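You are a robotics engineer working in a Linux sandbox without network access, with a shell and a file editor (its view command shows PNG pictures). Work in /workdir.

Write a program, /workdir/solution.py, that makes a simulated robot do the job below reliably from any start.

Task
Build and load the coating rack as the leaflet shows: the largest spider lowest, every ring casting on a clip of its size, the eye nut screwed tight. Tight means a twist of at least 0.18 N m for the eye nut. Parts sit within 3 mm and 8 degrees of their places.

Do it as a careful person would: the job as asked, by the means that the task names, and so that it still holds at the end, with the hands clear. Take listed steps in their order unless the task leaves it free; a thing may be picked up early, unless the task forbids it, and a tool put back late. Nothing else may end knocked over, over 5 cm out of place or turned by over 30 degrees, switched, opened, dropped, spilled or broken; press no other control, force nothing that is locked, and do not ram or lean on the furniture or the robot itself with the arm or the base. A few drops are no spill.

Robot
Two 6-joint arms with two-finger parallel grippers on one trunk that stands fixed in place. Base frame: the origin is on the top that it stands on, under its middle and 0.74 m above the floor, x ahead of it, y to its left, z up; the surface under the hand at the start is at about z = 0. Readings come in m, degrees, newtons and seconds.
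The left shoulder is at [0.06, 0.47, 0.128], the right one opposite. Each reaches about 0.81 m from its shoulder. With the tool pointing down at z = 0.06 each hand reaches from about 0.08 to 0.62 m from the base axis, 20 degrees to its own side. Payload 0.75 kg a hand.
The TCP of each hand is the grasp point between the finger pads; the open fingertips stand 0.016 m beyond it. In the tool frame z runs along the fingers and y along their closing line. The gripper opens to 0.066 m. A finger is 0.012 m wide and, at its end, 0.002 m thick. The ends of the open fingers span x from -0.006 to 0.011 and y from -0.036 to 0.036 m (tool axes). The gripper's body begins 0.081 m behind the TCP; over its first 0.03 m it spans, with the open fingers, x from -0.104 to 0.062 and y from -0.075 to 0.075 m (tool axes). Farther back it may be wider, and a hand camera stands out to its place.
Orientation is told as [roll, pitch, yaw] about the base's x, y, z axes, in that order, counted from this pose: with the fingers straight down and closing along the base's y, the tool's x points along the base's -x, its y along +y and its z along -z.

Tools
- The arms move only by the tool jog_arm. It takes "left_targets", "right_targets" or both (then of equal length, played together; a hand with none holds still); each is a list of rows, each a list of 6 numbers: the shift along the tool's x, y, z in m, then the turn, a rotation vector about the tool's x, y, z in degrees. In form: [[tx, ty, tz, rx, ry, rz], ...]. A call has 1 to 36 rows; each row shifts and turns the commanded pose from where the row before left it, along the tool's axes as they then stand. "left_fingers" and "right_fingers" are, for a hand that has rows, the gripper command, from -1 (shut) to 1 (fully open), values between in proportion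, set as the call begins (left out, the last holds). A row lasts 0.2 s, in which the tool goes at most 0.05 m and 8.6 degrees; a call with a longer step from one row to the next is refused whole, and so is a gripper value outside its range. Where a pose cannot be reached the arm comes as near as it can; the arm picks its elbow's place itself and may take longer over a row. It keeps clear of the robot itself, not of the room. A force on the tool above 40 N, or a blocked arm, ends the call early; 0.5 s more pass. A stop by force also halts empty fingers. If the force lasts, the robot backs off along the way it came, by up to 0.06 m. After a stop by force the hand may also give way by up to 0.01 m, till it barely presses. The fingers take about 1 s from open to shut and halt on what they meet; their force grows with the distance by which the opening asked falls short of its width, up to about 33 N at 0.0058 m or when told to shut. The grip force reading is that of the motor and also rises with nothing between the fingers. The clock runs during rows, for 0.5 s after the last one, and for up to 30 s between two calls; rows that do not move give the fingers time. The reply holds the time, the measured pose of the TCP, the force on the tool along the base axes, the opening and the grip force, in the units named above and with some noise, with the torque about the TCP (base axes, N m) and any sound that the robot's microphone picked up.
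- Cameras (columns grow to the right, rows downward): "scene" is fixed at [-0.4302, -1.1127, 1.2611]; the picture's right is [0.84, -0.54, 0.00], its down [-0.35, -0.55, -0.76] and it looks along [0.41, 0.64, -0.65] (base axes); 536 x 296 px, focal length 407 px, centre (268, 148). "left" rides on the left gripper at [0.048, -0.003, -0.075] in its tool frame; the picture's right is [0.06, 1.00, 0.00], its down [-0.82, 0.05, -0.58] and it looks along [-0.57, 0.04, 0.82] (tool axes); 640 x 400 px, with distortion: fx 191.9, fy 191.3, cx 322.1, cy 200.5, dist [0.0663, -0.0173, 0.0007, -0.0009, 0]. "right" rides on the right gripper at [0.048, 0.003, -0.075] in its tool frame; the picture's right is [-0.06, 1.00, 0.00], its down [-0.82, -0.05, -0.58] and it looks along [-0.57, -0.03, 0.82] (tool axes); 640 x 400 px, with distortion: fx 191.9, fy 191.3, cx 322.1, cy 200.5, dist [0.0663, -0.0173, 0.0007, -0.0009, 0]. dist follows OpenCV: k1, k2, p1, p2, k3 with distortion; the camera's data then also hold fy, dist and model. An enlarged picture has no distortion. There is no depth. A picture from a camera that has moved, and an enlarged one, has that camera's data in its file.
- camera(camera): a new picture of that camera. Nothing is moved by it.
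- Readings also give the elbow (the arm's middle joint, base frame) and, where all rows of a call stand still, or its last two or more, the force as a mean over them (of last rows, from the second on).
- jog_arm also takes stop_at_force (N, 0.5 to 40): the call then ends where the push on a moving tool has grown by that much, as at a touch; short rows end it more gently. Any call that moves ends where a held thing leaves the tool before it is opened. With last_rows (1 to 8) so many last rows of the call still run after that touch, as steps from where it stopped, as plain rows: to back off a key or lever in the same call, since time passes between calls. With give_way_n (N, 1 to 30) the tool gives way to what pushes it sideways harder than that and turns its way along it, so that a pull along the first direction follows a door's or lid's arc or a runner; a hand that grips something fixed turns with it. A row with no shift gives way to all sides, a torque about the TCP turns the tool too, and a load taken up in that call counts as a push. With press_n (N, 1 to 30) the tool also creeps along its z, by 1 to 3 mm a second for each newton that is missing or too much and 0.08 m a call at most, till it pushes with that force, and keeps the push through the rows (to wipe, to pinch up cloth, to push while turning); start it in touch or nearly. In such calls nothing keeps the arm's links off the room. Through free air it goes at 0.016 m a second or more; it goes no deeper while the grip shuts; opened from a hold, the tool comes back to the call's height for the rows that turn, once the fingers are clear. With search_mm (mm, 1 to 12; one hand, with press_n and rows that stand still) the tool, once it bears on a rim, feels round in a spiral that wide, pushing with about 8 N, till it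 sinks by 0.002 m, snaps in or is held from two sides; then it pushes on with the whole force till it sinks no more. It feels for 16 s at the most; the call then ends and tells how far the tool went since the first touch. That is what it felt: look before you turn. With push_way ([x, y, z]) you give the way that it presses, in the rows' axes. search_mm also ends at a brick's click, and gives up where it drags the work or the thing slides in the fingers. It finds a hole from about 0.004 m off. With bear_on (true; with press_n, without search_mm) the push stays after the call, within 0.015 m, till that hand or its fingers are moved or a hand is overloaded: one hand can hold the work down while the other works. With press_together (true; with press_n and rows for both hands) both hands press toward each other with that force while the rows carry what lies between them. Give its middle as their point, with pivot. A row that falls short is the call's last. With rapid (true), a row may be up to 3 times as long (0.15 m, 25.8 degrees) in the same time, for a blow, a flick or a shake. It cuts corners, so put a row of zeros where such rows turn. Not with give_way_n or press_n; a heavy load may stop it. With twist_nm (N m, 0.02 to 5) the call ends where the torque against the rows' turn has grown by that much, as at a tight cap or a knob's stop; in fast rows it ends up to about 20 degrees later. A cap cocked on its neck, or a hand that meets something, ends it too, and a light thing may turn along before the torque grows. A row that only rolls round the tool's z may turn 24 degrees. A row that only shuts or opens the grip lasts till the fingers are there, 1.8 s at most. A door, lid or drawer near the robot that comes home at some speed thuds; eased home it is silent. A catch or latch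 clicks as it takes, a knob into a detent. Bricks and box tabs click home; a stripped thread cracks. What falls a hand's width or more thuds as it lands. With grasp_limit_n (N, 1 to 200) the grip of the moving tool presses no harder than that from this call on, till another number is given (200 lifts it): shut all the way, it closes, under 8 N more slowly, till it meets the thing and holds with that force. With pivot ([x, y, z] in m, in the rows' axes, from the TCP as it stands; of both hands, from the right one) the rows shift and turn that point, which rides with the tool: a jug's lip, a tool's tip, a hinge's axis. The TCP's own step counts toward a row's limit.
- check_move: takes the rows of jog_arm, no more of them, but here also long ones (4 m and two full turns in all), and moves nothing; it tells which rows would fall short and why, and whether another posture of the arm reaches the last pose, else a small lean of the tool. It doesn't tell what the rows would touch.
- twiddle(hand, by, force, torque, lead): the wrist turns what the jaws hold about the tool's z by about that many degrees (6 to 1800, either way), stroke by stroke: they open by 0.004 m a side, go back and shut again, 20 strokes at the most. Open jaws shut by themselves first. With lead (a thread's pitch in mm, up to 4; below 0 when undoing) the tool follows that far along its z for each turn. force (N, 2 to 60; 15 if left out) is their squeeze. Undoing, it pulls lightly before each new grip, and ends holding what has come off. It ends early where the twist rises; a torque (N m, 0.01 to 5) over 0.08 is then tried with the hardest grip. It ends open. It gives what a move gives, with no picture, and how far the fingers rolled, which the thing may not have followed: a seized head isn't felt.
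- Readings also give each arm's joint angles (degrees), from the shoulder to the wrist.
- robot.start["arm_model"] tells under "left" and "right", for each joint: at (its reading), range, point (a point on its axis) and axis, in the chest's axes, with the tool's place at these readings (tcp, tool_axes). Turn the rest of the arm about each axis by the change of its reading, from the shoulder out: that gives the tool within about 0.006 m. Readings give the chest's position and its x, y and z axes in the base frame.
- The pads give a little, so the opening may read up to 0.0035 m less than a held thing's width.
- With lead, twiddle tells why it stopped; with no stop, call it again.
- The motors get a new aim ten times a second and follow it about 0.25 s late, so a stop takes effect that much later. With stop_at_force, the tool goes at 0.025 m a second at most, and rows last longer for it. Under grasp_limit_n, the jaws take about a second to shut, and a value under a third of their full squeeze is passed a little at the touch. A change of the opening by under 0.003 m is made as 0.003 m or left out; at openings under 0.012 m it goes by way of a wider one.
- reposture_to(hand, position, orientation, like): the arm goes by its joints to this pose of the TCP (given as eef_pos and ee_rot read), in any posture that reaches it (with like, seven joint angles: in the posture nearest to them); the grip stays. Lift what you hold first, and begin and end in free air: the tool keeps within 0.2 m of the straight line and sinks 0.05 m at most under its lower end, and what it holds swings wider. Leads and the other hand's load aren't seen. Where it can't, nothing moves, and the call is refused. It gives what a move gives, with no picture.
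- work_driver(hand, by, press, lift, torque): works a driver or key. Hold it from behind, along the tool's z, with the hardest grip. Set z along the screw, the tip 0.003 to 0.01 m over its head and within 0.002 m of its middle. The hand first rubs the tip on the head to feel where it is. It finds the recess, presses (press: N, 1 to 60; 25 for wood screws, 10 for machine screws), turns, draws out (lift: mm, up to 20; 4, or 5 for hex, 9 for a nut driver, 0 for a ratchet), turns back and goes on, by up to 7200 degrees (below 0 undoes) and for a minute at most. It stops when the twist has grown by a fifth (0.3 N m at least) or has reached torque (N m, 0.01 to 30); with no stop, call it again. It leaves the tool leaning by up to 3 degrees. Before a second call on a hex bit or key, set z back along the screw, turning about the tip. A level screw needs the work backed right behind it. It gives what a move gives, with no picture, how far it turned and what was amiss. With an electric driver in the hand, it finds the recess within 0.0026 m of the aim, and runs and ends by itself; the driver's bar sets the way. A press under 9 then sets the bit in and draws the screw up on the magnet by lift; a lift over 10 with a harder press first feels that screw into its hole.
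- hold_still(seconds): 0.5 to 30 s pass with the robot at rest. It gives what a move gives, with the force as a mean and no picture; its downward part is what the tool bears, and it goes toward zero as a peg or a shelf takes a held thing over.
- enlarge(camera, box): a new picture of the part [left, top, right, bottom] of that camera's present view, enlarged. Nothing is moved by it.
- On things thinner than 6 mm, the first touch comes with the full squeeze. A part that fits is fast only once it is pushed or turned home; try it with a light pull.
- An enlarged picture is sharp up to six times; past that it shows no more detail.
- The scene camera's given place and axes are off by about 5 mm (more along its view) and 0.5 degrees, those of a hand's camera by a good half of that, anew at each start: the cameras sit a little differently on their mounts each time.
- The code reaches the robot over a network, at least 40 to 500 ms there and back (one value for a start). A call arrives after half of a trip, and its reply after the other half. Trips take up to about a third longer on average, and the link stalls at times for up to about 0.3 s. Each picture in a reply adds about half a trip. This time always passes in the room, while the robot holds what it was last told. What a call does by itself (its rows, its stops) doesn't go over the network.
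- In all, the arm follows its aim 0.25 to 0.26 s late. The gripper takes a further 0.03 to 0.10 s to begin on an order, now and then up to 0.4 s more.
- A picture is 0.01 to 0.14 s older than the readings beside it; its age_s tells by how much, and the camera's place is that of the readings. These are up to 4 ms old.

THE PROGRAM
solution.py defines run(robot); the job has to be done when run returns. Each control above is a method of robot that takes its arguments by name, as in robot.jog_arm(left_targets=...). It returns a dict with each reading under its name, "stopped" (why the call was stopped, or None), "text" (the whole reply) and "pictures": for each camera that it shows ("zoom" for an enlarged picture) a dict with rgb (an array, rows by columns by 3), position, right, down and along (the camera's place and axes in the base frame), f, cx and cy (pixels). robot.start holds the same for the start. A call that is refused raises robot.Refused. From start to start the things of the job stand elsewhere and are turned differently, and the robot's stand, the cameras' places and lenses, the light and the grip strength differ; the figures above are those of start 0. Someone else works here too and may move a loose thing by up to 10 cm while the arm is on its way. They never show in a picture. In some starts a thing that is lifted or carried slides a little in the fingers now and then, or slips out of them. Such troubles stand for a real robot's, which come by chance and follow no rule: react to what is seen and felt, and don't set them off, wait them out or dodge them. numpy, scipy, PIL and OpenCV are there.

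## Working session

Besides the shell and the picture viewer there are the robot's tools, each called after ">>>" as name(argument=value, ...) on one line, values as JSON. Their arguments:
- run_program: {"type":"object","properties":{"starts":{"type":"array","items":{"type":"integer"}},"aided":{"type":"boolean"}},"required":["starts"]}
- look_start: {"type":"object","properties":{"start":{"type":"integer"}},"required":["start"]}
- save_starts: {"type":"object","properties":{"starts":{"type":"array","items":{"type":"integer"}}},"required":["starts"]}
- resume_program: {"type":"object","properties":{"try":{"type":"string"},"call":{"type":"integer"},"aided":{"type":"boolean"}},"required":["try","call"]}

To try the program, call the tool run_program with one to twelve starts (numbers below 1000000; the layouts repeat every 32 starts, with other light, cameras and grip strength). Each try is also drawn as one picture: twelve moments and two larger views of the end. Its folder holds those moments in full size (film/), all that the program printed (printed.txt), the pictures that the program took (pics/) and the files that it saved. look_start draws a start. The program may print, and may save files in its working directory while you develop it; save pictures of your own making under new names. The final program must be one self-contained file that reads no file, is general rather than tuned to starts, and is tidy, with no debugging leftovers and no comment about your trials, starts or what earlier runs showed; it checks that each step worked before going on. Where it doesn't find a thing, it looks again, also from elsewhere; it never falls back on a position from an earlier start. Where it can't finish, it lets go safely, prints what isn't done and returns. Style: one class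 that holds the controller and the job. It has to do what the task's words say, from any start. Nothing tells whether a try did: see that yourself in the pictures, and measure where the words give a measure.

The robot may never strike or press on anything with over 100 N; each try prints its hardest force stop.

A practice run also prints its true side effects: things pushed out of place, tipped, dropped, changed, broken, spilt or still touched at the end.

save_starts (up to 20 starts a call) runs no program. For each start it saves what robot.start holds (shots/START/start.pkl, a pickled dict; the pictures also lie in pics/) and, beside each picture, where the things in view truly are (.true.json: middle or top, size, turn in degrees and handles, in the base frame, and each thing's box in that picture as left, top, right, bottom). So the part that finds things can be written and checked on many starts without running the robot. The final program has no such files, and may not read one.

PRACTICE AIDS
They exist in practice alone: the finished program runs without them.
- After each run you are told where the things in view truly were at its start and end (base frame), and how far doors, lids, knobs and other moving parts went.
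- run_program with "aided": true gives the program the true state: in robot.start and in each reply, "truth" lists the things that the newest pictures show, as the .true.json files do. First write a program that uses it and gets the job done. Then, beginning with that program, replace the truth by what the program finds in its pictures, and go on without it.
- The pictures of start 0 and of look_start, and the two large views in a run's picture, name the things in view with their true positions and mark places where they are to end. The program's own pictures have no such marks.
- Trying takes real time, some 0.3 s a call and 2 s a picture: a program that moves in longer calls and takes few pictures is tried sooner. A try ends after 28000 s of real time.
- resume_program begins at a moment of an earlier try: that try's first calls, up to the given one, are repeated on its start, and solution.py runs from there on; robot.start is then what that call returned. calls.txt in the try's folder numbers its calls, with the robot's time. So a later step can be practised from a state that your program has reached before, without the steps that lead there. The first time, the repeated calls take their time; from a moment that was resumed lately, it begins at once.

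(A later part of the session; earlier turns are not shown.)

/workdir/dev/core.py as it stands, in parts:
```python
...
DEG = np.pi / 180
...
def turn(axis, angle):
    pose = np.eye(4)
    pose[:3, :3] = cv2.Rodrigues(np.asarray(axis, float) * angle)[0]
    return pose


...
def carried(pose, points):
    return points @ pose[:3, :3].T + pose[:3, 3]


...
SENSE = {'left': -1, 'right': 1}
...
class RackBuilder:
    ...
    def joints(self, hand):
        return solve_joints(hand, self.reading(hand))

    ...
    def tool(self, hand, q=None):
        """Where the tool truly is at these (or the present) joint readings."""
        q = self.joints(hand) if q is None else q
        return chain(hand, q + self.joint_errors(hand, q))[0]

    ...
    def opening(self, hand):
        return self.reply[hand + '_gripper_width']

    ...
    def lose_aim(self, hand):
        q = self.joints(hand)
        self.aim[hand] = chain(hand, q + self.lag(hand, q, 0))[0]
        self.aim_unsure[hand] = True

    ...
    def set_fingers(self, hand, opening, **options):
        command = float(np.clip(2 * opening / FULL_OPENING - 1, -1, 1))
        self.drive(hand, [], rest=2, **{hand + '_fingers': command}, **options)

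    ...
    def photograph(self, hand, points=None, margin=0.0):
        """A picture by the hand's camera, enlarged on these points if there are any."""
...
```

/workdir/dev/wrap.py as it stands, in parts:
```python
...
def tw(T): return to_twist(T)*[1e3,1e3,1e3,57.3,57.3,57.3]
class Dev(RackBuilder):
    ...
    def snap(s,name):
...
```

```bash
cd /workdir && cat src/d_motion.py src/e_seeing.py
```

```text
# ---------------------------------------------------------------- the controller and the job

# Spread of the joints' offsets, of their sag and of the camera's seat, and of one look's noise.
ERROR_SPREAD = np.r_[np.array([1, 1.5, 1.5, 3, 3, 3]) * DEG, .001, .02, .03, .15, .15, .001,
                     .003, .003, .004, .01, .01, .01]
LOOK_NOISE = np.repeat([.25 * MM, .08 * DEG], 3)
FINGER_NOISE = np.repeat([.15 * MM, .4 * DEG], 3)
# How far a thing may be from where it is expected: shifts and turns about the room's axes.
ROUGHLY = np.array([.02, .02, .015, .07, .07, .3])
LOOSELY = np.array([.03, .03, .002, .015, .015, .5])
RESTING = np.array([.01, .01, .0015, .006, .006, .3])
ON_POST = np.array([.002, .002, .0015, .02, .02, .2])
IN_FINGERS = np.array([.003, .003, .002, .05, .05, .05])
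HOVER, OVER_CLIP, ENTRY, SPARE_OPENING = 0.035, 0.03, STUD_TOP + 0.012, 0.014
RELAY_COST = 3.0
STOCK = {RINGS: 12, SPIDERS: 3, ('collar',): 1, ('spacer',): 3, NUTS: 1}
SEARCH_PLACES = {
    'left': ((.28, .28), (.18, .15), (.42, .40), (.30, .0), (.45, .1), (.15, .4), (.3, .6)),
    'right': ((.30, -.15), (.47, -.35), (.18, -.42), (.62, -.28), (.46, .0), (.33, -.5), (.15, -.1),
              (.55, -.6), (.3, .1))}


class RackBuilder:
    """Drives both arms, keeps track of the things on the table and does the job.

    A step that fails raises RuntimeError; the step above it tries again or gives up.
    """

    def __init__(self, robot):
        self.robot = robot
        self.reply = robot.start
        self.aim = {hand: self.reading(hand) for hand in HANDS}
        self.aim_unsure = dict.fromkeys(HANDS, True)
        self.lag_learned = {hand: np.zeros((3, 6)) for hand in HANDS}
        self.errors = {hand: np.zeros(18) for hand in HANDS}
        self.lens = {hand: robot.start['pictures'][hand] for hand in HANDS}
        self.told_mount = {hand: inv(self.reading(hand)) @ self.told_camera(self.lens[hand])
                           for hand in HANDS}
        self.held = dict.fromkeys(HANDS)
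        self.stand, self.things, self.sightings = None, [], []
        self.last_seen = np.zeros(2)
        self.random = np.random.default_rng(1)

    # ------------------------------------------------------------ where the arms are

    def reading(self, hand):
        pose = shift(*self.reply[hand + '_eef_pos'])
        pose[:3, :3] = Rotation.from_euler('xyz', self.reply[hand + '_ee_rot'], degrees=True).as_matrix()
        return pose @ DOWN

    @staticmethod
    def told_camera(picture):
        return from_axes(picture['position'], [picture[axis] for axis in ('right', 'down', 'along')])

    def joints(self, hand):
        return solve_joints(hand, self.reading(hand))

    def joint_errors(self, hand, q):
        return self.errors[hand][:6] + self.errors[hand][6:12] * gravity_levers(hand, q)

    def tool(self, hand, q=None):
        """Where the tool truly is at these (or the present) joint readings."""
        q = self.joints(hand) if q is None else q
        return chain(hand, q + self.joint_errors(hand, q))[0]

    def joints_for(self, hand, pose):
        q = solve_joints(hand, leaned(hand, pose))
        return np.clip(q - self.joint_errors(hand, q - self.joint_errors(hand, q)), JOINT_LOW, JOINT_HIGH)

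    def mount(self, hand):
        return MOUNT[hand] @ from_twist(self.errors[hand][12:])

    def opening(self, hand):
        return self.reply[hand + '_gripper_width']

    # ------------------------------------------------------------ moving

    def lag(self, hand, q, way):
        """Command minus reading while each joint slides `way` (-1, 1), or rests mid-play (0)."""
        out = norm(wrist_of(hand, chain(hand, q)[0])[:2])
        level = np.sin(q[1] + q[2])
        low = np.array([-.12, .39 - 4.85 * out, -.8 * level, -.13, -.16, -.12]) * DEG
        high = np.array([.12, .34 - 1.55 * out, -.1 * level, .13, .16, .12]) * DEG
        low, high = low + self.lag_learned[hand][-1], high + self.lag_learned[hand][1]
        return (high + low) / 2 + way * (high - low) / 2

    def drive(self, hand, commands, pace=1.0, rest=3, **options):
        """Sends the arm through these joint commands; False if something stopped it."""
        rows = []
        for q in commands:
            target = chain(hand, q)[0]
            way = to_twist(inv(self.aim[hand]) @ target)
            count = int(max(norm(way[:3]) / .035, norm(way[3:]) / (7.5 * DEG)) / pace) + 1
            for left in range(count, 0, -1):
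                step = to_twist(inv(self.aim[hand]) @ target) / left
                self.aim[hand] = self.aim[hand] @ from_twist(step)
                rows.append(np.r_[step[:3], step[3:] / DEG].tolist())
        rows += [[0.0] * 6] * rest
        for first in range(0, len(rows), 36):
            self.reply = self.robot.jog_arm(**{hand + '_targets': rows[first:first + 36]}, **options)
            if self.reply['stopped'] or 'out of reach' in self.reply['text']:
                self.lose_aim(hand)
                return False
        return True

    def lose_aim(self, hand):
        q = self.joints(hand)
        self.aim[hand] = chain(hand, q + self.lag(hand, q, 0))[0]
        self.aim_unsure[hand] = True

    def renew_aim(self, hand):
        """In free air: gives the arm an absolute aim, from which rows can be counted again."""
        aim = self.aim[hand]
        try:
            self.reply = self.robot.reposture_to(
                hand=hand, position=aim[:3, 3].tolist(),
                orientation=Rotation.from_matrix((aim @ DOWN)[:3, :3]).as_euler('xyz', True).tolist(),
                like=list(self.reply[hand + '_joint angles']))
            self.aim_unsure[hand] = False
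        except self.robot.Refused:
            pass

    def follow(self, hand, path, **options):
        """Takes the joint readings along this path, with the friction's lag made up for."""
        path = [self.joints(hand)] + list(path)
        ways = [np.clip((b - a) / (.1 * DEG), -1, 1) for a, b in zip(path, path[1:])]
        commands = [q + self.lag(hand, q, way) for q, way in zip(path, ways[:1] + ways)]
        return self.drive(hand, commands, **options)

    def straight(self, hand, start, goal, step=.02):
        way = to_twist(inv(start) @ goal)
        count = int(max(norm(way[:3]) / step, norm(way[3:]) / (6 * DEG))) + 1
        return [self.joints_for(hand, start @ from_twist(way * k / count)) for k in range(1, count + 1)]

    def glide(self, hand, goal, pace=.4, **options):
        return self.follow(hand, self.straight(hand, self.tool(hand), goal, .03 * pace), pace=pace,
                           **options)

    def rise(self, hand, height, pace=.5):
        return self.glide(hand, shift(z=height) @ self.tool(hand), pace)

    def settle(self, hand, goal, within=.5 * MM, tries=8):
        """Nudges the joints that are off, and learns their play, until the tool is at the goal."""
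        wanted = self.joints_for(hand, goal)
        effect = jacobian(hand, wanted) * np.array([1, 1, .7, .07, .07, .07])[:, None]
        for _ in range(tries):
            q = self.joints(hand)
            if norm(effect @ (wanted - q)) < within:
                return True
            way = np.sign(wanted - q) * (norm(effect, axis=0) * np.abs(wanted - q) > .4 * within)
            if not self.drive(hand, [np.where(way, wanted, q) + self.lag(hand, q, way)]):
                return False
            short = np.clip(wanted - self.joints(hand), -.3 * DEG, .3 * DEG)
            for side in (-1, 1):
                learned = self.lag_learned[hand][side] + .45 * short * (way == side)
                self.lag_learned[hand][side] = np.clip(learned, -.8 * DEG, .8 * DEG)
        return norm(effect @ (wanted - self.joints(hand))) < 3 * within

    def obstacles(self, *besides):
        skipped = besides + tuple(self.held.values())
        walls = [WALLS + (*self.stand.pose[:3, 3], 0)] if self.stand else []
        return np.vstack([MAST] + walls + [moved_balls(thing.shape.balls, thing.pose) for thing in self.things
                                           if not any(thing is other for other in skipped)])

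    def room_to_pass(self, hand, pose, balls):
        gap = room_around(hand, pose, self.opening(hand), balls)
        thing = self.held[hand]
        if thing:
            load = moved_balls(thing.shape.balls, pose @ thing.grip)
            gap = min(gap, np.min(cdist(load[:, :3], balls[:, :3]) - balls[:, 3] - load[:, 3:]))
        return gap

    def travel(self, hand, goal):
        """Up, across at the lowest height that clears everything known, and down to the goal."""
        if self.aim_unsure[hand] and self.tool(hand)[2, 3] > .06:
            self.renew_aim(hand)
        start, balls, best = self.tool(hand), self.obstacles(), (-np.inf, None)
        for height in (.07, .12, .17, .21, .25, .3, .35):
            ends = [shift(z=max(0, height - end[2, 3])) @ end for end in (start, goal)]
            up, down = self.straight(hand, start, ends[0]), self.straight(hand, goal, ends[1])[::-1]
            count = int(np.abs((down[0] - up[-1]) * (1.8, 1.8, 1.3, 1, 1, 1)).max() / (7 * DEG)) + 2
            across = np.linspace(up[-1], down[0], count)
            poses = [self.tool(hand, q) for q in np.linspace(up[-1], down[0], 2 * count)]
            gap = min(min(self.room_to_pass(hand, pose, balls), pose[2, 3] - .03) for pose in poses)
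            if gap > best[0]:
                best = (gap, up + list(across[1:]) + down[1:] + [self.joints_for(hand, goal)])
            if gap > .02:
                break
        if not self.follow(hand, best[1], rest=4):
            raise RuntimeError(f'the {hand} arm was stopped on its way')

    def park(self, hand):
        goal = flat(.25, SHOULDER[hand][1], z=.27) @ DOWN
        if norm(self.tool(hand)[:3, 3] - goal[:3, 3]) > .05:
            self.travel(hand, goal)

    def set_fingers(self, hand, opening, **options):
        command = float(np.clip(2 * opening / FULL_OPENING - 1, -1, 1))
        self.drive(hand, [], rest=2, **{hand + '_fingers': command}, **options)

    # ------------------------------------------------------------ seeing

    def camera(self, picture):
        return self.tool(picture['hand'], picture['q']) @ self.mount(picture['hand'])

    def photograph(self, hand, points=None, margin=0.0):
        """A picture by the hand's camera, enlarged on these points if there are any."""
        if points is None:
            picture = self.robot.camera(camera=hand)['pictures'][hand]
        else:
            seen = carried(inv(self.tool(hand) @ self.mount(hand)), points)
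            uv = np.clip(project(self.lens[hand], seen), 0, (640, 400))
            border = 3 + margin * self.lens[hand]['f'] / max(np.median(seen[:, 2]), .05)
            half = np.clip(np.max((np.ptp(uv, axis=0) / 2 + border) / (1.6, 1)), 34, 200) * np.array([1.6, 1])
            middle = np.clip((uv.min(0) + uv.max(0)) / 2, half, (640, 400) - half)
            box = np.r_[middle - half, middle + half].round().astype(int).tolist()
            picture = self.robot.enlarge(camera=hand, box=box)['pictures']['zoom']
        q = solve_joints(hand, self.told_camera(picture) @ inv(self.told_mount[hand]))
        return dict(picture, hand=hand, q=q, image=channels(picture['rgb']),
                    opening=self.opening(hand))

    def close_up(self, hand, thing, margin):
        return self.photograph(hand, carried(self.pose_of(thing), thing.shape.edges[:, :3]), margin)

    def pose_of(self, thing):
        for hand in HANDS:
            if self.held[hand] is thing:
                return self.tool(hand) @ thing.grip
        return thing.pose

    def visible_edges(self, picture, thing, pose):
        hand, camera = picture['hand'], self.camera(picture)
        outline = edge_pixels(picture, inv(camera) @ pose, thing.shape.edges)
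        points = carried(pose, outline.points)
        others = [moved_balls(other.shape.balls, self.pose_of(other)) for other in self.things
                  if other is not thing and other.kind not in ('tray', 'leaflet')
                  and not (thing.kind == 'post' and other.kind == 'stand')]
        own = moved_balls(thing.shape.balls, pose) * (1, 1, 1, .85)
        in_tool = carried(self.mount(hand) @ inv(camera), points)
        hidden = (behind_balls(points, camera[:3, 3], np.vstack([own] + others))
                  | behind_fingers(in_tool, self.mount(hand)[:3, 3], picture['opening']))
        return thing.shape.edges[in_frame(picture, outline.uv) & ~hidden]

    def measure(self, picture, thing, spread, radius=0.0, yaws=(0.0,)):
        """Fits a thing's outline near its expected pose; the fit's share says how well it holds."""
        camera, pose, shape = self.camera(picture), self.pose_of(thing), thing.shape
        edges = self.visible_edges(picture, thing, pose)
        if len(edges) > 5 and (radius or len(yaws) > 1):
            centre = carried(pose, shape.height / 2 * Z)
            pose = best_on_grid(picture, camera, edges, pose, centre, radius, yaws, shape.step)
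            edges = self.visible_edges(picture, thing, pose)
        if len(edges) < max(6, .2 * len(shape.edges)):
            return SimpleNamespace(pose=pose, share=0.0, count=0)
        to_room = np.kron(np.eye(2), pose[:3, :3]) / spread[:, None]
        fit = fit_outline(picture, inv(camera) @ pose, edges, to_room.T @ to_room,
                          1.3 * shape.step, (1.1 if thing.kind in NUTS else .6) * MM)
        fit.pose = camera @ fit.seen
        return fit

    @staticmethod
    def yaws_for(shape, span=np.pi):
        if not shape.symmetry:
            return (0.0,)
        span = min(span, np.pi / shape.symmetry)
        return np.linspace(-span, span, 2 * int(span * shape.radius / shape.step / 1.6) + 3)

    def on_tray(self, points, margin=0.0):
        inside = np.zeros(points.shape[:-1], bool)
        for tray in self.all_of('tray'):
            inside |= np.all(np.abs(carried(inv(tray.pose), points)[..., :2]) < TRAY_HALF + margin, axis=-1)
        return inside

    def blobs(self, picture, shape, floor):
        """Places at the floor's height where a patch of the shape's colour and size stands out."""
        radius, height = shape.blob
        cell, hand, camera = max(2 * MM, radius / 8), picture['hand'], self.camera(picture)
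        middle = self.stand.pose[1, 3] if self.stand else 0
        x, y = np.meshgrid(np.arange(.0, .73, cell), np.arange(-.7, .7, cell) + middle)
        grid = np.dstack([x, y, np.full_like(x, floor + height)])
        seen = carried(inv(camera), grid)
        uv = project(picture, seen)
        clear = in_frame(picture, uv) & ~behind_fingers(
            carried(self.mount(hand), seen), self.mount(hand)[:3, 3], picture['opening'])
        clear &= self.on_tray(grid) == (floor > 0)
        colour = grey_closing(pixels_at(picture['image'], uv) @ shape.colour, int(1.3 * radius / cell))
        means = []
        for sigma in np.array([.6, 1.3]) * radius / cell:
            weight = cv2.GaussianBlur(clear * 1.0, (0, 0), sigma)
            means.append(cv2.GaussianBlur(colour * clear, (0, 0), sigma) / (weight + 1e-6))
        contrast = (means[0] - means[1]) * clear
        peaks = (contrast == maximum_filter(contrast, int(2.5 * radius / cell))) & (contrast > 2.5)
        return grid[peaks][np.argsort(-contrast[peaks])]

    def explained(self, picture, place):
        """Whether a known thing lies at this place or hides it."""
        balls = self.obstacles(*self.all_of('tray'))
        middles = [self.middle(thing) for thing in self.things if thing.shape.grasps]
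        return (behind_balls(place[None], self.camera(picture)[:3, 3], balls * (1, 1, 1, 1.3))[0]
                or np.min(norm(balls[:, :3] - place, axis=1) - balls[:, 3]) < 4 * MM
                or any(norm(middle - place) < .015 for middle in middles))

    @staticmethod
    def new_thing(kind, pose):
        return SimpleNamespace(kind=kind, shape=SHAPES[kind], pose=pose, grip=None, fitted=False)

    def middle(self, thing):
        return carried(self.pose_of(thing), thing.shape.height / 2 * Z)

    def identify(self, picture, kinds, place, floor, spread):
        """Which of these kinds best explains what the picture shows at a place."""
        candidates, sight = [], place - self.camera(picture)[:3, 3]
        for kind in kinds:
            shape = SHAPES[kind]
            height = floor + carried(shape.rest, shape.height / 2 * Z)[2]
            middle = place + sight * (height - place[2]) / sight[2]
            thing = self.new_thing(kind, flat(*middle[:2], z=floor) @ shape.rest)
            fit = self.measure(picture, thing, spread, 5.5 * shape.step, self.yaws_for(shape))
            thing.pose = fit.pose
            candidates.append((fit.share * min(1, fit.count / len(shape.edges) / .55), thing))
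        return max(candidates, key=lambda candidate: candidate[0])

    def all_of(self, *kinds):
        return [thing for thing in self.things if thing.kind in kinds]

    def overlook(self, hand, place):
        """Goes to where the camera sees this part of the table from high above."""
        self.park(OTHER[hand])
        out = np.array([np.clip(place[0] - .05, .2, .34), min(place[1], .45)]) - SHOULDER[hand][:2]
        eye = SHOULDER[hand][:2] + unit(out) * np.clip(norm(out), .22, .38)
        self.travel(hand, facing(np.r_[eye, .40], np.r_[place, 0], 0))
        if not self.held[hand] and self.opening(hand) < FULL_OPENING - 2 * MM:
            self.set_fingers(hand, FULL_OPENING)

    def scan(self, hand, wanted, spread):
        """Adds what the camera now shows of the wanted things: {kinds that look alike: number}."""
        picture = self.photograph(hand)
        for kinds, number in wanted.items():
            for floor in (RING_ON_TRAY, 0) if kinds[0] in RINGS else (0,):
                places, misses = self.blobs(picture, SHAPES[kinds[len(kinds) // 2]], floor), 0
                for place in places:
                    if len(self.all_of(*kinds)) >= number or misses > 5:
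                        break
                    if self.explained(picture, place):
                        continue
                    share, thing = self.identify(picture, kinds, place, floor, spread)
                    if share > .55:
                        close = self.close_up(hand, thing, .015)
                        share, thing = self.identify(close, kinds, self.middle(thing), floor, spread)
                    if share > .74 and not self.explained(picture, self.middle(thing)):
                        self.things.append(thing)
                    else:
                        misses += 1

    def search(self, hands, wanted, first=(), spread=LOOSELY):
        """Looks over the table, from more and more places, until all wanted things are known."""
        for hand in hands:
            for place in tuple(first) + SEARCH_PLACES[hand]:
                wanted = {kinds: n for kinds, n in wanted.items() if len(self.all_of(*kinds)) < n}
                if not wanted:
                    return
                self.overlook(hand, place)
                self.scan(hand, wanted, spread)
        for kinds, number in wanted.items():
            if len(self.all_of(*kinds)) < number:
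                raise RuntimeError(f'could not find every {" or ".join(kinds)}')

    def find_leaflet(self, hand):
        """The leaflet's board stands behind the work, where the gripper's body could meet it."""
        behind = self.stand.pose[:2, 3] + (.2, 0)
        for side in (0, .12, -.12):
            self.overlook(hand, behind + (0, side))
            leaflet = self.new_thing('leaflet', flat(*behind))
            fit = self.measure(self.photograph(hand), leaflet, LOOSELY, .3, np.linspace(-.4, .4, 17))
            if fit.share > .7 and fit.count > .55 * len(leaflet.shape.edges):
                leaflet.pose = fit.pose
                self.things.append(leaflet)
                return
        raise RuntimeError('could not find the leaflet')

    def find_post_turn(self, hand):
        """Turns the stand's frame to the flats of its square post, as several close looks show them."""
        flange, turns = carried(self.stand.pose, FLANGE_TOP * Z), []

        def awkwardness(pose):
            sight = carried(pose, MOUNT[hand][:3, 3]) - flange
            return norm(sight) + .4 * abs(np.arcsin(unit(sight)[2]) - 58 * DEG)

        for pose in sorted(self.viewpoints(hand, self.stand, 80), key=awkwardness)[:10]:
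            self.travel(hand, pose)
            post = self.new_thing('post', self.stand.pose)
            fit = self.measure(self.close_up(hand, post, .006), post, ON_POST, .004, self.yaws_for(post.shape))
            if fit.share > .7 and fit.count > .5 * len(post.shape.edges):
                turns.append(np.exp(4j * yaw_of(fit.pose)))
                agreeing = [other for other in turns if abs(other - turns[-1]) < 4 * 3 * DEG]
                if len(agreeing) == 3:
                    self.stand.pose = flat(*flange[:2], np.angle(sum(agreeing)) / 4)
                    return
        raise RuntimeError('could not see how the post is turned')

    # ------------------------------------------------------------ calibration

    def sighting_model(self, hand, q, pose):
        """How the errors (18), the thing's place (3) and a look's noise show in its seen pose."""
        tool = np.eye(4) if q is None else self.tool(hand, q)
        camera, back = tool @ self.mount(hand), np.kron(np.eye(2), pose[:3, :3].T)
        axes, lever = camera[:3, :3].T, pose[:3, 3] - camera[:3, 3]
        seat = -back @ np.vstack([np.hstack([axes, 0 * axes]), np.hstack([np.cross(axes, lever), axes])]).T
        joints, sag, noise = np.zeros((6, 6)), np.zeros((6, 6)), np.diag(FINGER_NOISE)
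        if q is not None:
            joints = -back @ jacobian(hand, q + self.joint_errors(hand, q), pose[:3, 3])
            sag, noise = joints * gravity_levers(hand, q), seat * LOOK_NOISE
        return inv(camera) @ pose, np.hstack([joints, sag, seat]), back[:, (0, 1, 5)], noise @ noise.T

    def solve_errors(self):
        """Least squares over all sightings, for both arms' errors and the fixtures' places.
        Returns the information matrix."""
        fixtures = [thing for thing in self.things if thing.kind in ('stand', 'tray')]
        for thing in fixtures:
            thing.pose = flat(*thing.pose[:2, 3], yaw_of(thing.pose))
        spread = np.r_[ERROR_SPREAD, ERROR_SPREAD, np.ones(3 * len(fixtures))]
        for softness in (1e4, 1e3, 100, 30):
            information = np.diag(spread ** -2)
            pull = -information[:, :36] @ np.concatenate([self.errors[hand] for hand in HANDS])
            for hand, q, thing, fit in self.sightings:
                seen, errors, place, noise = self.sighting_model(hand, q, thing.pose if thing else np.eye(4))
                rows = np.zeros((6, len(spread)))
                rows[:, 18 * HANDS.index(hand):][:, :18] = errors
                if thing:
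                    rows[:, 36 + 3 * [t is thing for t in fixtures].index(True):][:, :3] = place
                blur = inv(np.eye(6) + fit.information @ noise)
                miss = to_twist(inv(fit.seen) @ seen)
                weight = 1 / (1 + miss @ blur @ fit.information @ miss / softness)
                information += weight * rows.T @ blur @ fit.information @ rows
                pull += weight * rows.T @ blur @ (fit.pull - fit.information @ miss)
            step = np.linalg.solve(information, pull)
            for k, hand in enumerate(HANDS):
                self.errors[hand] += step[18 * k:18 * k + 18]
            for thing, (x, y, yaw) in zip(fixtures, step[36:].reshape(-1, 3)):
                thing.pose = shift(x, y) @ thing.pose @ turn(Z, yaw)
        return information

    def sight_fingers(self, hand):
        """The fingers' edges against the far wall show how the camera sits on the gripper."""
        self.travel(hand, flat(.45, .94 * SHOULDER[hand][1], z=.37) @ turn(Y, -55 * DEG) @ DOWN)
        for opening in (.025, FULL_OPENING):
            self.set_fingers(hand, opening)
            edges = finger_edges(self.opening(hand))
            picture = self.photograph(hand, carried(self.tool(hand), edges[:, :3]), .008)
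            seen = inv(self.mount(hand))
            edges = edges[in_frame(picture, edge_pixels(picture, seen, edges).uv)]
            fit = fit_outline(picture, seen, edges, np.diag(np.repeat([.006, .02], 3) ** -2), .007)
            if fit.share > .75:
                self.sightings.append((hand, None, None, fit))
                self.solve_errors()

    def sight_fixture(self, hand, thing, rough=False):
        picture = self.close_up(hand, thing, .06 if rough else .02)
        fit = self.measure(picture, thing, ROUGHLY, .06 if rough else .018, self.yaws_for(thing.shape, .1))
        if fit.share > .65 and fit.count > .35 * len(thing.shape.edges):
            self.sightings.append((hand, picture['q'], thing, fit))
            return True
        return False

    def viewpoints(self, hand, thing, number):
        """Random safe poses from which the hand's camera sees a fixture."""
        balls, poses = self.obstacles(), []
        for _ in range(40 * number):
            eye = self.random.uniform((.1, -.3, .2), (.4, .3, .42)) + thing.pose[1, 3] * Y
            target = thing.pose[:3, 3] + self.random.normal(0, .025, 3) + .03 * Z
            pose = facing(eye, target, self.random.uniform(-np.pi, np.pi))
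            if (reach_left(hand, pose) > .015 and pose[2, 2] < -.7 and .1 < pose[0, 3] < .4
                    and pose[1, 3] * SENSE[hand] < .1 and abs(pose[1, 3]) < .55
                    and room_around(hand, pose, FULL_OPENING, balls) > .04):
                poses.append(pose)
            if len(poses) == number:
                break
        return poses

    def calibrate(self, hand, fixtures, looks):
        """Looks at the fixtures from the poses that tell most about the arm's errors."""
        self.park(OTHER[hand])
        views = [(thing, pose) for thing in fixtures for pose in self.viewpoints(hand, thing, 60)]
        own, done = slice(18 * HANDS.index(hand), 18 * HANDS.index(hand) + 18), 0
        for _ in range(2 * looks):
            unsure = inv(self.solve_errors())[own, own]
            if done == looks:
                return

            def gain(view):
                q = solve_joints(hand, view[1])
                _, errors, _, noise = self.sighting_model(hand, q, view[0].pose)
                noise = noise + np.diag(np.array([.0002, .0002, .0005, .002, .002, 1]) ** 2)
                told = np.linalg.slogdet(np.eye(6) + inv(noise) @ errors @ unsure @ errors.T)[1]
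                way = np.abs(q - self.joints(hand)).max()
                return told - way * (6 if done < 2 else .3)

            thing, pose = views.pop(int(np.argmax([gain(view) for view in views])))
            self.travel(hand, pose)
            done += self.sight_fixture(hand, thing, rough=done < 3)
        raise RuntimeError(f'could not calibrate the {hand} arm')

    def survey(self):
        """Calibrates both arms and finds everything that the job needs."""
        for hand in HANDS:
            self.travel(hand, shift(z=max(0, .26 - self.tool(hand)[2, 3])) @ self.tool(hand))
            self.park(hand)
        for hand, kind in (('right', 'stand'), ('left', 'tray')):
            self.sight_fingers(hand)
            self.search([hand], {(kind,): 1}, spread=ROUGHLY)
            self.stand = self.things[0]
            self.sight_fixture(hand, self.things[-1], rough=True)
            self.calibrate(hand, self.all_of('stand', 'tray'), 9)
        self.search(HANDS, {RINGS: 12}, [self.things[-1].pose[:2, 3]])
        near = 'left' if self.stand.pose[1, 3] > 0 else 'right'
        self.find_leaflet(near)
        self.find_post_turn(near)
        self.search(HANDS[::-1], STOCK)
```

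```bash
cd /workdir && cat src/f_plan.py src/g_hands.py src/i_job.py src/z_end.py
```

```text
    # ------------------------------------------------------------ planning

    @staticmethod
    def tool_on(pose, grasp):
        """The tool's pose for a grasp; on the table it is raised as far as the fingertips need."""
        tool = pose @ grasp.pose
        if pose[2, 3] > RING_ON_TRAY / 2:
            return tool
        return shift(z=max(0, pose[2, 3] + .7 * MM - carried(tool, FINGERTIP_CORNERS)[:, 2].min())) @ tool

    def strain(self, hand, pose, height, opening, balls):
        """How awkward it is to come down on this pose from a height above it; inf if it can't be done."""
        poses = (pose, shift(z=height) @ pose)
        reach = min(reach_left(hand, pose) for pose in poses)
        if reach < 4 * MM:
            return np.inf
        room = min(room_around(hand, pose, opening, balls) for pose in poses)
        if room < 3 * MM:
            return np.inf
        return 2 * np.exp(-reach / .015) + 6 * np.exp(-room / .007)

    def ways_to(self, thing, goals, grasps, balls):
        """The ways in which a hand can have the thing at one of the goals, the easiest first.
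        grasps: {(hand, index): cost so far}."""
        ways = []
        for (hand, index), cost in grasps.items():
            grasp = thing.shape.grasps[index]
            for goal in goals:
                pose = self.tool_on(goal.pose, grasp)
                strain = self.strain(hand, pose, goal.height, grasp.width + SPARE_OPENING, balls)
                if strain < np.inf:
                    ways.append(SimpleNamespace(cost=cost + goal.cost + strain, thing=thing, hand=hand,
                                                index=index, grasp=grasp, goal=goal))
        return sorted(ways, key=lambda way: way.cost)

    @staticmethod
    def goal(pose, height=HOVER, cost=0.0, seat=None):
        """Where a thing is let go, from how high it comes down, and its seat in the rack, if any."""
        return SimpleNamespace(pose=pose, height=height, cost=cost, seat=seat)

    @staticmethod
    def all_grasps(thing):
        return {(hand, k): grasp.cost for hand in HANDS for k, grasp in enumerate(thing.shape.grasps)}

    @staticmethod
    def cheapest(ways, number):
        grasps = {}
        for way in ways:
            if sum(hand == way.hand for hand, _ in grasps) < number:
                grasps.setdefault((way.hand, way.index), way.cost)
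        return grasps

    def free_spots(self, shape, balls, number):
        """Random places on the bare table, away from the rack, where such a thing could be set down."""
        spots = []
        for _ in range(30 * number):
            pose = flat(*self.random.uniform((.16, -.5, -np.pi), (.46, .5, np.pi))) @ shape.rest
            load = moved_balls(shape.balls, pose)
            if (apart(pose, self.stand.pose) > .14 + shape.radius / 2
                    and np.min(cdist(load[:, :3], balls[:, :3]) - balls[:, 3] - load[:, 3:]) > .025):
                spots.append(self.goal(pose))
            if len(spots) == number:
                break
        return spots

    def on_the_way(self, thing, seats, balls, number):
        """Free spots as goals, each with the cost of going on from there to one of the seats."""
        puts = self.cheapest(self.ways_to(thing, seats, self.all_grasps(thing), balls), 10)
        spots = self.free_spots(thing.shape, balls, number)
        for spot in spots:
            onward = self.ways_to(thing, [spot], puts, balls)
            spot.cost = RELAY_COST + (onward[0].cost if onward else 30 + 10 * abs(spot.pose[1, 3]))
        return spots

    def plan(self, things, seats):
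        """The easiest move of one of these things to a seat, or else to a spot on the way there."""
        if things[0].kind == 'lying nut':
            balls = self.obstacles(things[0])
            seats = [self.goal(spot.pose @ NEARLY_UPRIGHT, cost=spot.cost)
                     for spot in self.on_the_way(self.new_thing('nut', None), seats, balls, 150)]
        direct, picks = [], []
        for thing in things:
            balls = self.obstacles(thing)
            picks += self.ways_to(thing, [self.goal(thing.pose)], self.all_grasps(thing), balls)
            own = [way for way in picks if way.thing is thing]
            direct += self.ways_to(thing, seats, self.cheapest(own, 60), balls)
        if not picks:
            raise RuntimeError(f'no hand can get at the {things[0].kind}')
        best = min(direct, key=lambda way: way.cost, default=None)
        if best is None or best.cost > RELAY_COST + min(seat.cost for seat in seats) + 1:
            thing = min(picks, key=lambda way: way.cost).thing
            balls, own = self.obstacles(thing), [way for way in picks if way.thing is thing]
            spots = self.on_the_way(thing, seats, balls, 150)
            best = min(direct + self.ways_to(thing, spots, self.cheapest(own, 10), balls),
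                       key=lambda way: way.cost, default=None)
        if best is None:
            raise RuntimeError(f'no way to bring the {things[0].kind} to its place')
        return best

    def post_seats(self, kind, height):
        """Where a part may be let go on the post: at its seat, or a short slide above it."""
        turns = [0.0]
        if kind in SPIDERS:
            turns = (np.arange(4) * 90 + SIZES[kind.split()[0]][2]) * DEG
        elif kind != 'nut':
            turns = np.arange(12) * 30 * DEG
        slides = [slide for slide in (.001, .012, .025, .04) if height + slide < POST_TOP - .005] or [.001]
        seats = [self.stand.pose @ flat(0, 0, yaw, height) for yaw in turns]
        return [self.goal(shift(z=slide) @ seat, ENTRY - height - slide, 20 * slide, seat)
                for seat in seats for slide in slides]

    @staticmethod
    def clip_seat(spider, arm, pose=None):
        """The place of the ring on this arm, with the spider at its own or at the given pose."""
        reach = SIZES[spider.kind.split()[0]][1] * MM
        return (spider.pose if pose is None else pose) @ turn(Z, arm * np.pi / 2) @ shift(reach, 0, RING_ON_ARM)

    # ------------------------------------------------------------ picking and placing

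    def sight(self, hand, thing, spread, radius=.006, span=.12, picture=None):
        """The thing's pose, measured anew near the expected one; None if it isn't there."""
        picture = picture or self.close_up(hand, thing, radius + 3 * MM)
        fit = self.measure(picture, thing, spread, radius, self.yaws_for(thing.shape, span))
        return fit.pose if fit.share > .62 and fit.count >= 12 else None

    def forget(self, thing):
        self.things = [other for other in self.things if other is not thing]
        self.last_seen = thing.pose[:2, 3]

    def locate(self, hand, thing, spread):
        pose = self.sight(hand, thing, spread)
        if pose is None:
            self.forget(thing)
            raise RuntimeError(f'the {thing.kind} is not where it was')
        thing.pose = pose

    def pick(self, hand, thing, grasp):
        self.park(OTHER[hand])
        self.set_fingers(hand, grasp.width + SPARE_OPENING)
        self.travel(hand, shift(z=HOVER) @ self.tool_on(thing.pose, grasp))
        for height in (.012, 0):
            self.locate(hand, thing, RESTING)
            goal = shift(z=height) @ self.tool_on(thing.pose, grasp)
            self.glide(hand, goal)
            self.settle(hand, goal, 1.5 * MM if height else .6 * MM)
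        self.set_fingers(hand, 0)
        self.held[hand], thing.grip, thing.width = thing, inv(self.tool(hand)) @ thing.pose, grasp.width
        self.rise(hand, HOVER)
        self.check_grip(hand)

    def holding(self, hand):
        return self.held[hand] is not None and self.opening(hand) > self.held[hand].width / 2

    def check_grip(self, hand):
        """Measures how the held thing lies in the fingers now."""
        thing = self.held[hand]
        if not self.holding(hand):
            raise RuntimeError(f'the {thing.kind} is not in the fingers')
        pose = self.sight(hand, thing, IN_FINGERS, .004)
        if pose is None:
            raise RuntimeError(f'the {thing.kind} has shifted in the fingers')
        thing.grip = inv(self.tool(hand)) @ pose

    def carry(self, hand, pose):
        self.travel(hand, pose @ inv(self.held[hand].grip))
        self.check_grip(hand)

    def bring(self, hand, pose, within=None):
        """Takes the held thing straight to this pose; False if something holds it up."""
        thing = self.held[hand]
        goal = pose @ inv(thing.grip)
        if self.glide(hand, goal) and within:
            self.settle(hand, goal, within)
        if not self.holding(hand):
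            raise RuntimeError(f'the {thing.kind} is not in the fingers')
        short = self.pose_of(thing)[2, 3] - pose[2, 3]
        return short + self.reply[hand + '_wrist_force'][2] * .5 * MM < 5 * MM

    def release(self, hand, pose, height):
        """Lets go of the thing, which comes to rest at this pose, and lifts the hand off it."""
        thing = self.held[hand]
        thing.pose, self.held[hand] = pose, None
        self.set_fingers(hand, thing.width + SPARE_OPENING)
        self.rise(hand, height)

    def set_down(self, hand, spot):
        thing = self.held[hand]
        self.travel(hand, shift(z=HOVER) @ spot @ inv(thing.grip))
        tips = carried(spot @ inv(thing.grip), FINGERTIP_CORNERS)[:, 2].min()
        self.bring(hand, shift(z=max(.5 * MM, MM - tips)) @ spot, MM)
        if thing.kind == 'lying nut' and spot[2, 2] > .5:
            thing.kind, thing.shape, spot = 'nut', SHAPES['nut'], spot @ inv(NEARLY_UPRIGHT)
        self.release(hand, spot, HOVER)

    def post_offset(self, hand):
        """How far the post lies, as this hand sees it now, from where it is expected."""
        spiders = [thing for thing in self.all_of(*SPIDERS) if thing.fitted]
        mark = max(spiders, key=lambda spider: spider.pose[2, 3], default=self.stand)
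        seen = self.sight(hand, mark, ON_POST, 0, .06)
        seen = mark.pose if seen is None else seen
        return shift(*(seen - mark.pose)[:2] @ (0, 0, .01 if spiders else STUD_TOP, 1))

    def put_on_post(self, hand, goal):
        thing, height = self.held[hand], goal.pose[2, 3]
        self.carry(hand, shift(z=goal.height) @ goal.pose)
        release = self.post_offset(hand) @ goal.pose
        self.bring(hand, shift(z=STUD_TOP + .004 - height) @ release, .5 * MM)
        levels = np.r_[STUD_TOP - .006, STUD_TOP - .016, np.arange(POST_TOP - .005, 0, -.018)]
        for level in np.r_[levels[levels > height + .004], height]:
            if not any(self.bring(hand, shift(z=level - height) @ release @ turn(Z, wiggle * DEG))
                       for wiggle in (0, 4, -4, 0)):
                raise RuntimeError(f'the {thing.kind} does not go down the post')
        self.release(hand, goal.seat, goal.height)
        seen = self.sight(hand, thing, ON_POST, 0)
        print('   on post', None if seen is None else tw(inv(goal.seat) @ seen))

    def put_on_clip(self, hand, spider, arm):
        ring = self.held[hand]

        def look():
            ends = carried(spider.pose @ turn(Z, arm * np.pi / 2), np.outer((0, spider.shape.radius), X))
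            picture = self.photograph(hand, ends, .02)
            pose = self.sight(hand, spider, ON_POST, 0, .06, picture)
            if pose is None:
                raise RuntimeError(f'could not see the clip on the {spider.kind}')
            return picture, self.clip_seat(spider, arm, pose)

        self.carry(hand, shift(z=OVER_CLIP) @ self.clip_seat(spider, arm))
        seat = look()[1]
        self.bring(hand, shift(z=.016) @ seat, .8 * MM)
        if not self.bring(hand, shift(z=1.5 * MM) @ seat, .8 * MM):
            raise RuntimeError(f'the {ring.kind} does not go over its clip')
        self.release(hand, seat, OVER_CLIP)
        picture, seat = look()
        seen = self.sight(hand, ring, ON_POST, picture=picture)
        print('   on clip', None if seen is None else tw(inv(seat) @ seen))

    def put_away(self, hand):
        """Frees the hand: lifts it off the rack and sets what it still holds on a bare spot."""
        tool = self.tool(hand)
        self.rise(hand, max(.02, ENTRY + .03 - tool[2, 3]) if apart(tool, self.stand.pose) < .05 else .03)
        thing = self.held[hand]
        if thing is None:
            return
        if self.holding(hand):
            balls = self.obstacles()
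            spot = min((spot.pose for spot in self.free_spots(thing.shape, balls, 150)), key=lambda spot:
                       self.strain(hand, spot @ inv(thing.grip), HOVER, thing.width + SPARE_OPENING, balls))
            self.travel(hand, shift(z=HOVER) @ spot @ inv(thing.grip))
            self.glide(hand, shift(z=4 * MM) @ spot @ inv(thing.grip))
        self.release(hand, self.pose_of(thing), HOVER)
        self.forget(thing)

    # ------------------------------------------------------------ the job

    def loose(self, kinds):
        return [thing for thing in self.all_of(*kinds) if not thing.fitted]

    def install(self, kinds, seats, fit_in):
        """Brings one loose thing of these kinds to one of the seats."""
        for _ in range(10):
            hands = HANDS if self.last_seen[1] > 0 else HANDS[::-1]
            self.search(hands, STOCK, [self.last_seen])
            way = self.plan(self.loose(kinds), seats)
            try:
                self.pick(way.hand, way.thing, way.grasp)
                if way.goal.seat is None:
                    self.set_down(way.hand, way.goal.pose)
                    continue
                fit_in(way.hand, way.goal)
                way.thing.fitted = True
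                return way.thing
            except RuntimeError as trouble:
                print(f'Trying again: {trouble}.')
                self.put_away(way.hand)
        raise RuntimeError(f'the {kinds[0]} would not go to its place')

    def stack(self, kind):
        height = FLANGE_TOP + sum(thing.shape.height for thing in self.things
                                  if thing.fitted and thing.kind not in RINGS)
        return self.install((kind,), self.post_seats(kind, height), self.put_on_post)

    def load(self, spider, arm):
        seat = self.clip_seat(spider, arm)
        self.install((spider.kind.replace('spider', 'ring'),), [self.goal(seat, OVER_CLIP, seat=seat)],
                     lambda hand, _: self.put_on_clip(hand, spider, arm))

def run(robot):
    RackBuilder(robot).run()
```

```bash
cd /workdir && cat dev/build.sh dev/wrap.py dev/x5.py dev/x6.py dev/x7.py dev/v.py dev/c.py; ls runs | tail -20; ls start0/pics; cat start0/pics/000_scene.true.json 2>/dev/null | head -50
```

```text
#!/bin/bash
# build.sh [experiment file [run dir, snapshot name]]
cd /workdir
cat src/[a-z]_*.py > dev/core.py
if [ -z "$1" ]; then cp dev/core.py solution.py; else
cat dev/core.py dev/wrap.py $1 > solution.py
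if [ -n "$2" ]; then python3 - "$2" "$3" <<'P'
import pickle,sys,base64
e=[e for e in pickle.load(open(sys.argv[1]+'/log.pkl','rb')) if e['kind']=='snap' and e['name']==sys.argv[2]][-1]
open('solution.py','a').write('\nSTATE=%r\nSTATE_N=%d\n'%(base64.b64encode(e['data']),e['n'])); print('resume at call',e['n'])
P
fi; fi
python3 -c "import ast;ast.parse(open('/workdir/solution.py').read())"


# ---- development wrapper
import pickle, time, traceback, base64, zlib
np.set_printoptions(precision=1,suppress=True,linewidth=170)
class Spy:
    def __init__(s,robot): s.r=robot; s.log=[]; s.n=0; s.start=robot.start; s.Refused=robot.Refused; s.truth=robot.start.get('truth')
    def __getattr__(s,name):
        f=getattr(s.r,name)
        def g(**kw):
            s.n+=1; r=f(**kw); s.truth=r.get('truth') or s.truth
            if name not in ('camera','enlarge'):
                s.log.append(dict(kind='call',n=s.n,name=name,kw=kw,r={k:v for k,v in r.items() if k not in('pictures','truth')}))
                if 'out of reach' in r['text']: print('  #',s.n,[l[50:160] for l in r['text'].split('\n') if 'out of reach' in l])
                if r.get('stopped') or 'icrophone' in r['text'] or 'sound' in r['text']: print('  #',s.n,name,'STOPPED' if r.get('stopped') else '',r.get('stopped'),[l for l in r['text'].split('\n') if 'sound' in l or 'icrophone' in l])
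            return r
        return g
def tw(T): return to_twist(T)*[1e3,1e3,1e3,57.3,57.3,57.3]
class Dev(RackBuilder):
    def photograph(s,hand,*a,**k):
        p=super().photograph(hand,*a,**k); p['n']=s.robot.n
        s.robot.log.append(dict(kind='pic',n=p['n'],pic={k:v for k,v in p.items() if k not in('image','rgb')},jpg=cv2.imencode('.jpg',p['rgb'],[1,97,cv2.IMWRITE_JPEG_SAMPLING_FACTOR,cv2.IMWRITE_JPEG_SAMPLING_FACTOR_444])[1],cam=s.camera(p),truth=s.robot.truth)); return p
    def measure(s,picture,thing,*a,**k):
        before=s.pose_of(thing); f=super().measure(picture,thing,*a,**k)
        s.robot.log.append(dict(kind='fit',n=picture['n'],what=thing.kind,before=before,pose=f.pose,share=f.share,count=f.count,uv=f.outline.uv.astype('f2') if f.count else None,good=f.good if f.count else None))
        return f
    def settle(s,hand,goal,*a,**k):
        n=s.robot.n; ok=super().settle(hand,goal,*a,**k)
        s.robot.log.append(dict(kind='settle',n=s.robot.n,calls=s.robot.n-n,ok=ok,err=tw(inv(goal)@s.tool(hand)))); return ok
    def plan(s,*a,**k):
        w=super().plan(*a,**k); P=w.goal.pose@w.grasp.pose
        print('%d %s %s c%.1f t%d%s'%(s.robot.n,w.thing.kind,w.hand[0],w.cost,np.arccos(min(1,-P[2,2]))/DEG,(' s%d'%(w.goal.cost/20*1e3) if w.goal.cost>.03 and w.goal.seat is not None else '') if w.goal.seat is not None else ' ->(%d,%d)\n'%tuple(w.goal.pose[:2,3]*1e3)),end='')
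        return w
    def snap(s,name):
        d={k:v for k,v in s.__dict__.items() if k not in('robot','reply','lens')}
        d['reply']={k:v for k,v in s.reply.items() if k not in('pictures','truth')}
        d['lens']={h:dict(p,rgb=None) for h,p in s.lens.items()}
        for _,_,_,f in s.sightings: f.outline=f.good=None
        sh=[t.shape for t in s.things]
        for t in s.things: t.shape=None
        s.robot.log.append(dict(kind='snap',n=s.robot.n,name=name,data=zlib.compress(pickle.dumps(d))))
        for t,x in zip(s.things,sh): t.shape=x
    def restore(s,data):
        s.__dict__.update(pickle.loads(zlib.decompress(base64.b64decode(data))))
        for t in s.things: t.shape=SHAPES[t.kind]
        if not hasattr(s,'reply'): s.reply=s.robot.r.start if 'left_eef_pos' in s.robot.r.start else s.robot.hold_still(seconds=.5)
    def show(s):
        for h in HANDS: e=s.errors[h]; print(h,'off',e[:6]/DEG,'sag',e[6:12],'mount',e[12:]*[1e3,1e3,1e3,57,57,57])
        print('; '.join('%s %s %.0f'%(t.kind,(s.middle(t)*1e3).round().astype(int),yaw_of(t.pose)/DEG) for t in s.things if 'ring' not in t.kind), ''.join(t.kind[0] for t in s.things if 'ring' in t.kind))
def run(robot):
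    t=time.process_time()
    if 'STATE' in globals():
        b=Dev.__new__(Dev); b.robot=Spy(robot); b.robot.n=STATE_N; b.restore(STATE)
    else: b=Dev(Spy(robot))
    try: experiment(b)
    except Exception: traceback.print_exc(file=__import__('sys').stdout)
    print('cpu',round(time.process_time()-t),'calls',b.robot.n)
    pickle.dump(b.robot.log,open('log.pkl','wb'))
def tr(b,*names):
    print('    truth',[(t['name'][:8],t.get('centre'),t['yaw'],t['tilt']) for t in b.robot.truth if any(n in t['name'] for n in names) and norm(np.array(t['centre'][:2])-b.stand.pose[:2,3])<.11])
def experiment(b):
    b.last_seen=np.zeros(2)
    for size in list(SIZES)[1:]:
        b.stack('spacer'); sp=b.stack(size+' spider')
        for arm in range(4): b.load(sp,arm)
        b.snap(size)
    b.stack('collar'); b.snap('collar'); tr(b,'')
    seats=b.post_seats('nut',.136)
    w=b.plan(b.loose(NUTS),seats); b.pick(w.hand,w.thing,w.grasp); b.snap('nut1'); b.set_down(w.hand,w.goal.pose); b.snap('stood')
    w=b.plan(b.loose(NUTS),seats); b.pick(w.hand,w.thing,w.grasp); b.snap('nut2'); print(b.opening(w.hand),tw(w.grasp.pose@w.thing.grip))
def tr(b): print('    truth',[(t['name'][:8],t.get('centre'),t['yaw'],t['tilt']) for t in b.robot.truth if 'nut' in t['name']])
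def experiment(b):
    b.last_seen=np.zeros(2)
    def fit(h,goal):
        t=b.held[h]; print(b.opening(h)); b.carry(h,shift(z=goal.height)@goal.pose); print(tw(t.grip)); off=b.post_offset(h); print(tw(off)); b.seat=off@goal.seat; b.snap('over')
        b.photograph(h,np.array([carried(b.stand.pose,z*Z) for z in (.12,.2)]),.02); tr(b)
    b.install(NUTS,b.post_seats('nut',.136),fit)
def tr(b): print('    truth',[(t['name'][:8],t.get('centre'),t['yaw'],t['tilt']) for t in b.robot.truth if 'nut' in t['name'] or 'coll' in t['name']])
def experiment(b):
    h='left'; t=b.held[h]; t.grip=shift(.0005,0,.0205)@turn(Y,np.pi)
    off=b.post_offset(h); print(tw(off),b.joints(h)/DEG)
    top=off@b.stand.pose@flat(0,0,yaw_of(b.pose_of(t))-yaw_of(b.stand.pose),STUD_TOP); b.top=top
    def rep(n): print('  ',n,tw(inv(top)@b.tool(h)@t.grip),b.reply[h+'_wrist_force'],b.reply[h+'_torque'],b.opening(h))
    for dx,dy in ((0,0),(0,2),(0,-2),(0,3.5),(2,0),(-2,0),(0,0)):
        o=shift(dx*MM,dy*MM); b.bring(h,o@shift(z=.006)@top,.5*MM); print(dx,dy)
        for z in (0,-3,-6): b.bring(h,o@shift(z=z*MM)@top); rep(z)
    b.photograph(h,np.array([carried(b.stand.pose,z*Z) for z in (.12,.2)]),.02); tr(b); b.snap('on')
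"""v.py run  n1,n2,..|a:b  [cols scale] : pictures with their best/last fits;  v.py run list"""
import pickle,sys,cv2,numpy as np,glob
def load(run): return pickle.load(open((glob.glob(f'/workdir/runs/{run}*')[0])+'/log.pkl','rb'))
def picture(e):
    p=dict(e['pic']); p['rgb']=cv2.imdecode(e['jpg'],1); a=p['rgb'].astype(np.float32); p['image']=np.dstack([a,150*np.log((a[...,2]+10)/(a[...,0]+10))]); return p
if __name__=='__main__':
    L=load(sys.argv[1]); P={e['n']:e for e in L if e['kind']=='pic'}; F={}
    for e in L:
        if e['kind']=='fit': F.setdefault(e['n'],[]).append(e)
    if sys.argv[2]=='list':
        a,b=map(int,sys.argv[3].split(':')) if len(sys.argv)>3 else (0,1e9)
        for n,e in P.items():
            if a<=n<=b:
                fs=sorted(F.get(n,[]),key=lambda f:-f['share'])[:3]
                print(n,e['pic']['hand'][0],'full' if 'dist' in e['pic'] else 'z%.1f'%(e['pic']['f']/192),'; '.join('%s %.2f %d (%.0f,%.0f,%.0f)'%(f['what'],f['share'],f['count'],*f['pose'][:3,3]*1e3) for f in fs))
        sys.exit()
    ns=[]
    for part in sys.argv[2].split(','):
        if ':' in part: a,b=map(int,part.split(':')); ns+=[n for n in P if a<=n<=b]
        else: ns.append(int(part))
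    cols=int(sys.argv[3]) if len(sys.argv)>3 else 3; sc=float(sys.argv[4]) if len(sys.argv)>4 else .8
    ims=[]
    for n in ns:
        im=picture(P[n])['rgb'][:,:,::-1]; im=cv2.copyMakeBorder(im,0,max(0,400-im.shape[0]),0,max(0,640-im.shape[1]),0)[:400,:640]
        im=cv2.resize(im,None,fx=sc,fy=sc,interpolation=cv2.INTER_AREA if sc<1 else cv2.INTER_CUBIC); txt=str(n); done=[]
        for f in sorted(F.get(n,[]),key=lambda f:-f['share']):
            if f['uv'] is None or any(np.linalg.norm(f['pose'][:3,3]-d)<.012 for d in done): continue
            if done and f['share']<.45: continue
            done.append(f['pose'][:3,3]); txt+=' %s %.2f'%(f['what'],f['share'])
            for u,g in zip(f['uv'].astype(float),f['good']): cv2.circle(im,tuple(np.round((u+.5)*sc-.5).astype(int).tolist()),1,(0,0,255) if g else (255,255,0),-1)
        cv2.putText(im,txt,(4,14),0,0.5,(255,0,255),1); ims.append(im)
    while len(ims)%cols: ims.append(ims[0]*0)
    cv2.imwrite('/workdir/view/a.png',np.vstack([np.hstack(ims[i:i+cols]) for i in range(0,len(ims),cols)]))
"""c.py run a:b : the calls"""
from off import *
L=load(sys.argv[1]); a,b=map(int,sys.argv[2].split(':'))
for e in L:
    if not a<=e['n']<=b: continue
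    if e['kind']=='call':
        h='left' if 'left_targets' in e['kw'] or e['kw'].get('hand')=='left' else 'right'; r=e['r']
        print(e['n'],e['name'][:3],h[0],len(e['kw'].get(h+'_targets',[])),{k:v for k,v in e['kw'].items() if 'targets' not in k and e['name']=='jog_arm'} or '','t%.0f'%r['time_s'],(np.array(r[h+'_eef_pos'])*1e3).round(1),r[h+'_ee_rot'],'F',r[h+'_wrist_force'],'T',r[h+'_torque'],'w',r[h+'_gripper_width'],r[h+'_finger_force'],(r['stopped'] or '')[:70])
    if e['kind']=='fit': print('    ',e['n'],e['what'],'%.2f'%e['share'],e['count'],'moved',tw(inv(e['before'])@e['pose']).round(1))
    if e['kind']=='settle': print('     settle',e['calls'],e['ok'],e['err'].round(1))
011_start11
012_start11
013_start11
014_start11
014_start12
014_start4
015_start11
015_start13
015_start23
015_start31
015_start4
015_start7
016_start11
017_start11
018_start11
019_start11
020_start11
021_start11
022_start11
023_start11
000_left.json
000_left.png
000_right.json
000_right.png
000_scene.json
000_scene.png
```

View /workdir/start0/pics/000_scene.png

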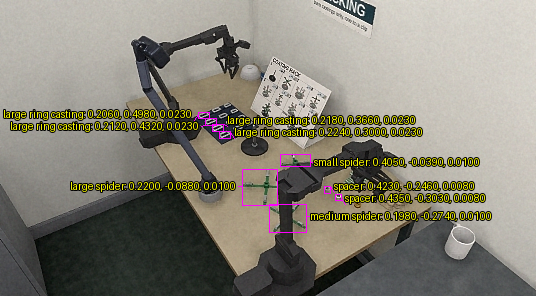

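```bash
cd /workdir && cat > dev/x8.py <<'E'
def tr(b): print('    truth',[(t['name'][:8],t.get('centre'),t['yaw'],t['tilt']) for t in b.robot.truth if 'nut' in t['name'] or 'large spi' in t['name']])
def experiment(b):
    h='left'; t=b.held[h]; top=b.top
    def rep(n): print('  ',n,tw(inv(top)@b.tool(h)@t.grip),'q6 %.1f'%(b.joints(h)[5]/DEG),b.reply[h+'_wrist_force'],b.reply[h+'_torque'],b.opening(h))
    def pic(): b.photograph(h,np.array([carried(b.stand.pose,z*Z) for z in (.12,.2)]),.06); tr(b)
    def roll(deg,**k):
        n=int(abs(deg)/20)+1
        b.reply=b.robot.jog_arm(**{h+'_targets':[[0,0,0,0,0,deg/n]]*n+[[0]*6]*2},**k)
        if b.reply['stopped']: b.lose_aim(h)
        else: b.aim[h]=b.aim[h]@turn(Z,deg*DEG)
    rep('start'); pic()
    b.set_fingers(h,.05); rep('open'); pic()
    q6=b.joints(h)[5]/DEG*SENSE[h]
    if q6>-15: roll(-180)
    for k in range(3):
        b.set_fingers(h,0); rep('shut')
        roll(180,twist_nm=.25); rep('turned'); 
        b.set_fingers(h,.05); rep('open'); roll(-180); pic()
    b.snap('three')
E
dev/build.sh dev/x8.py runs/023_start11 on
```

```text
resume at call 838
```

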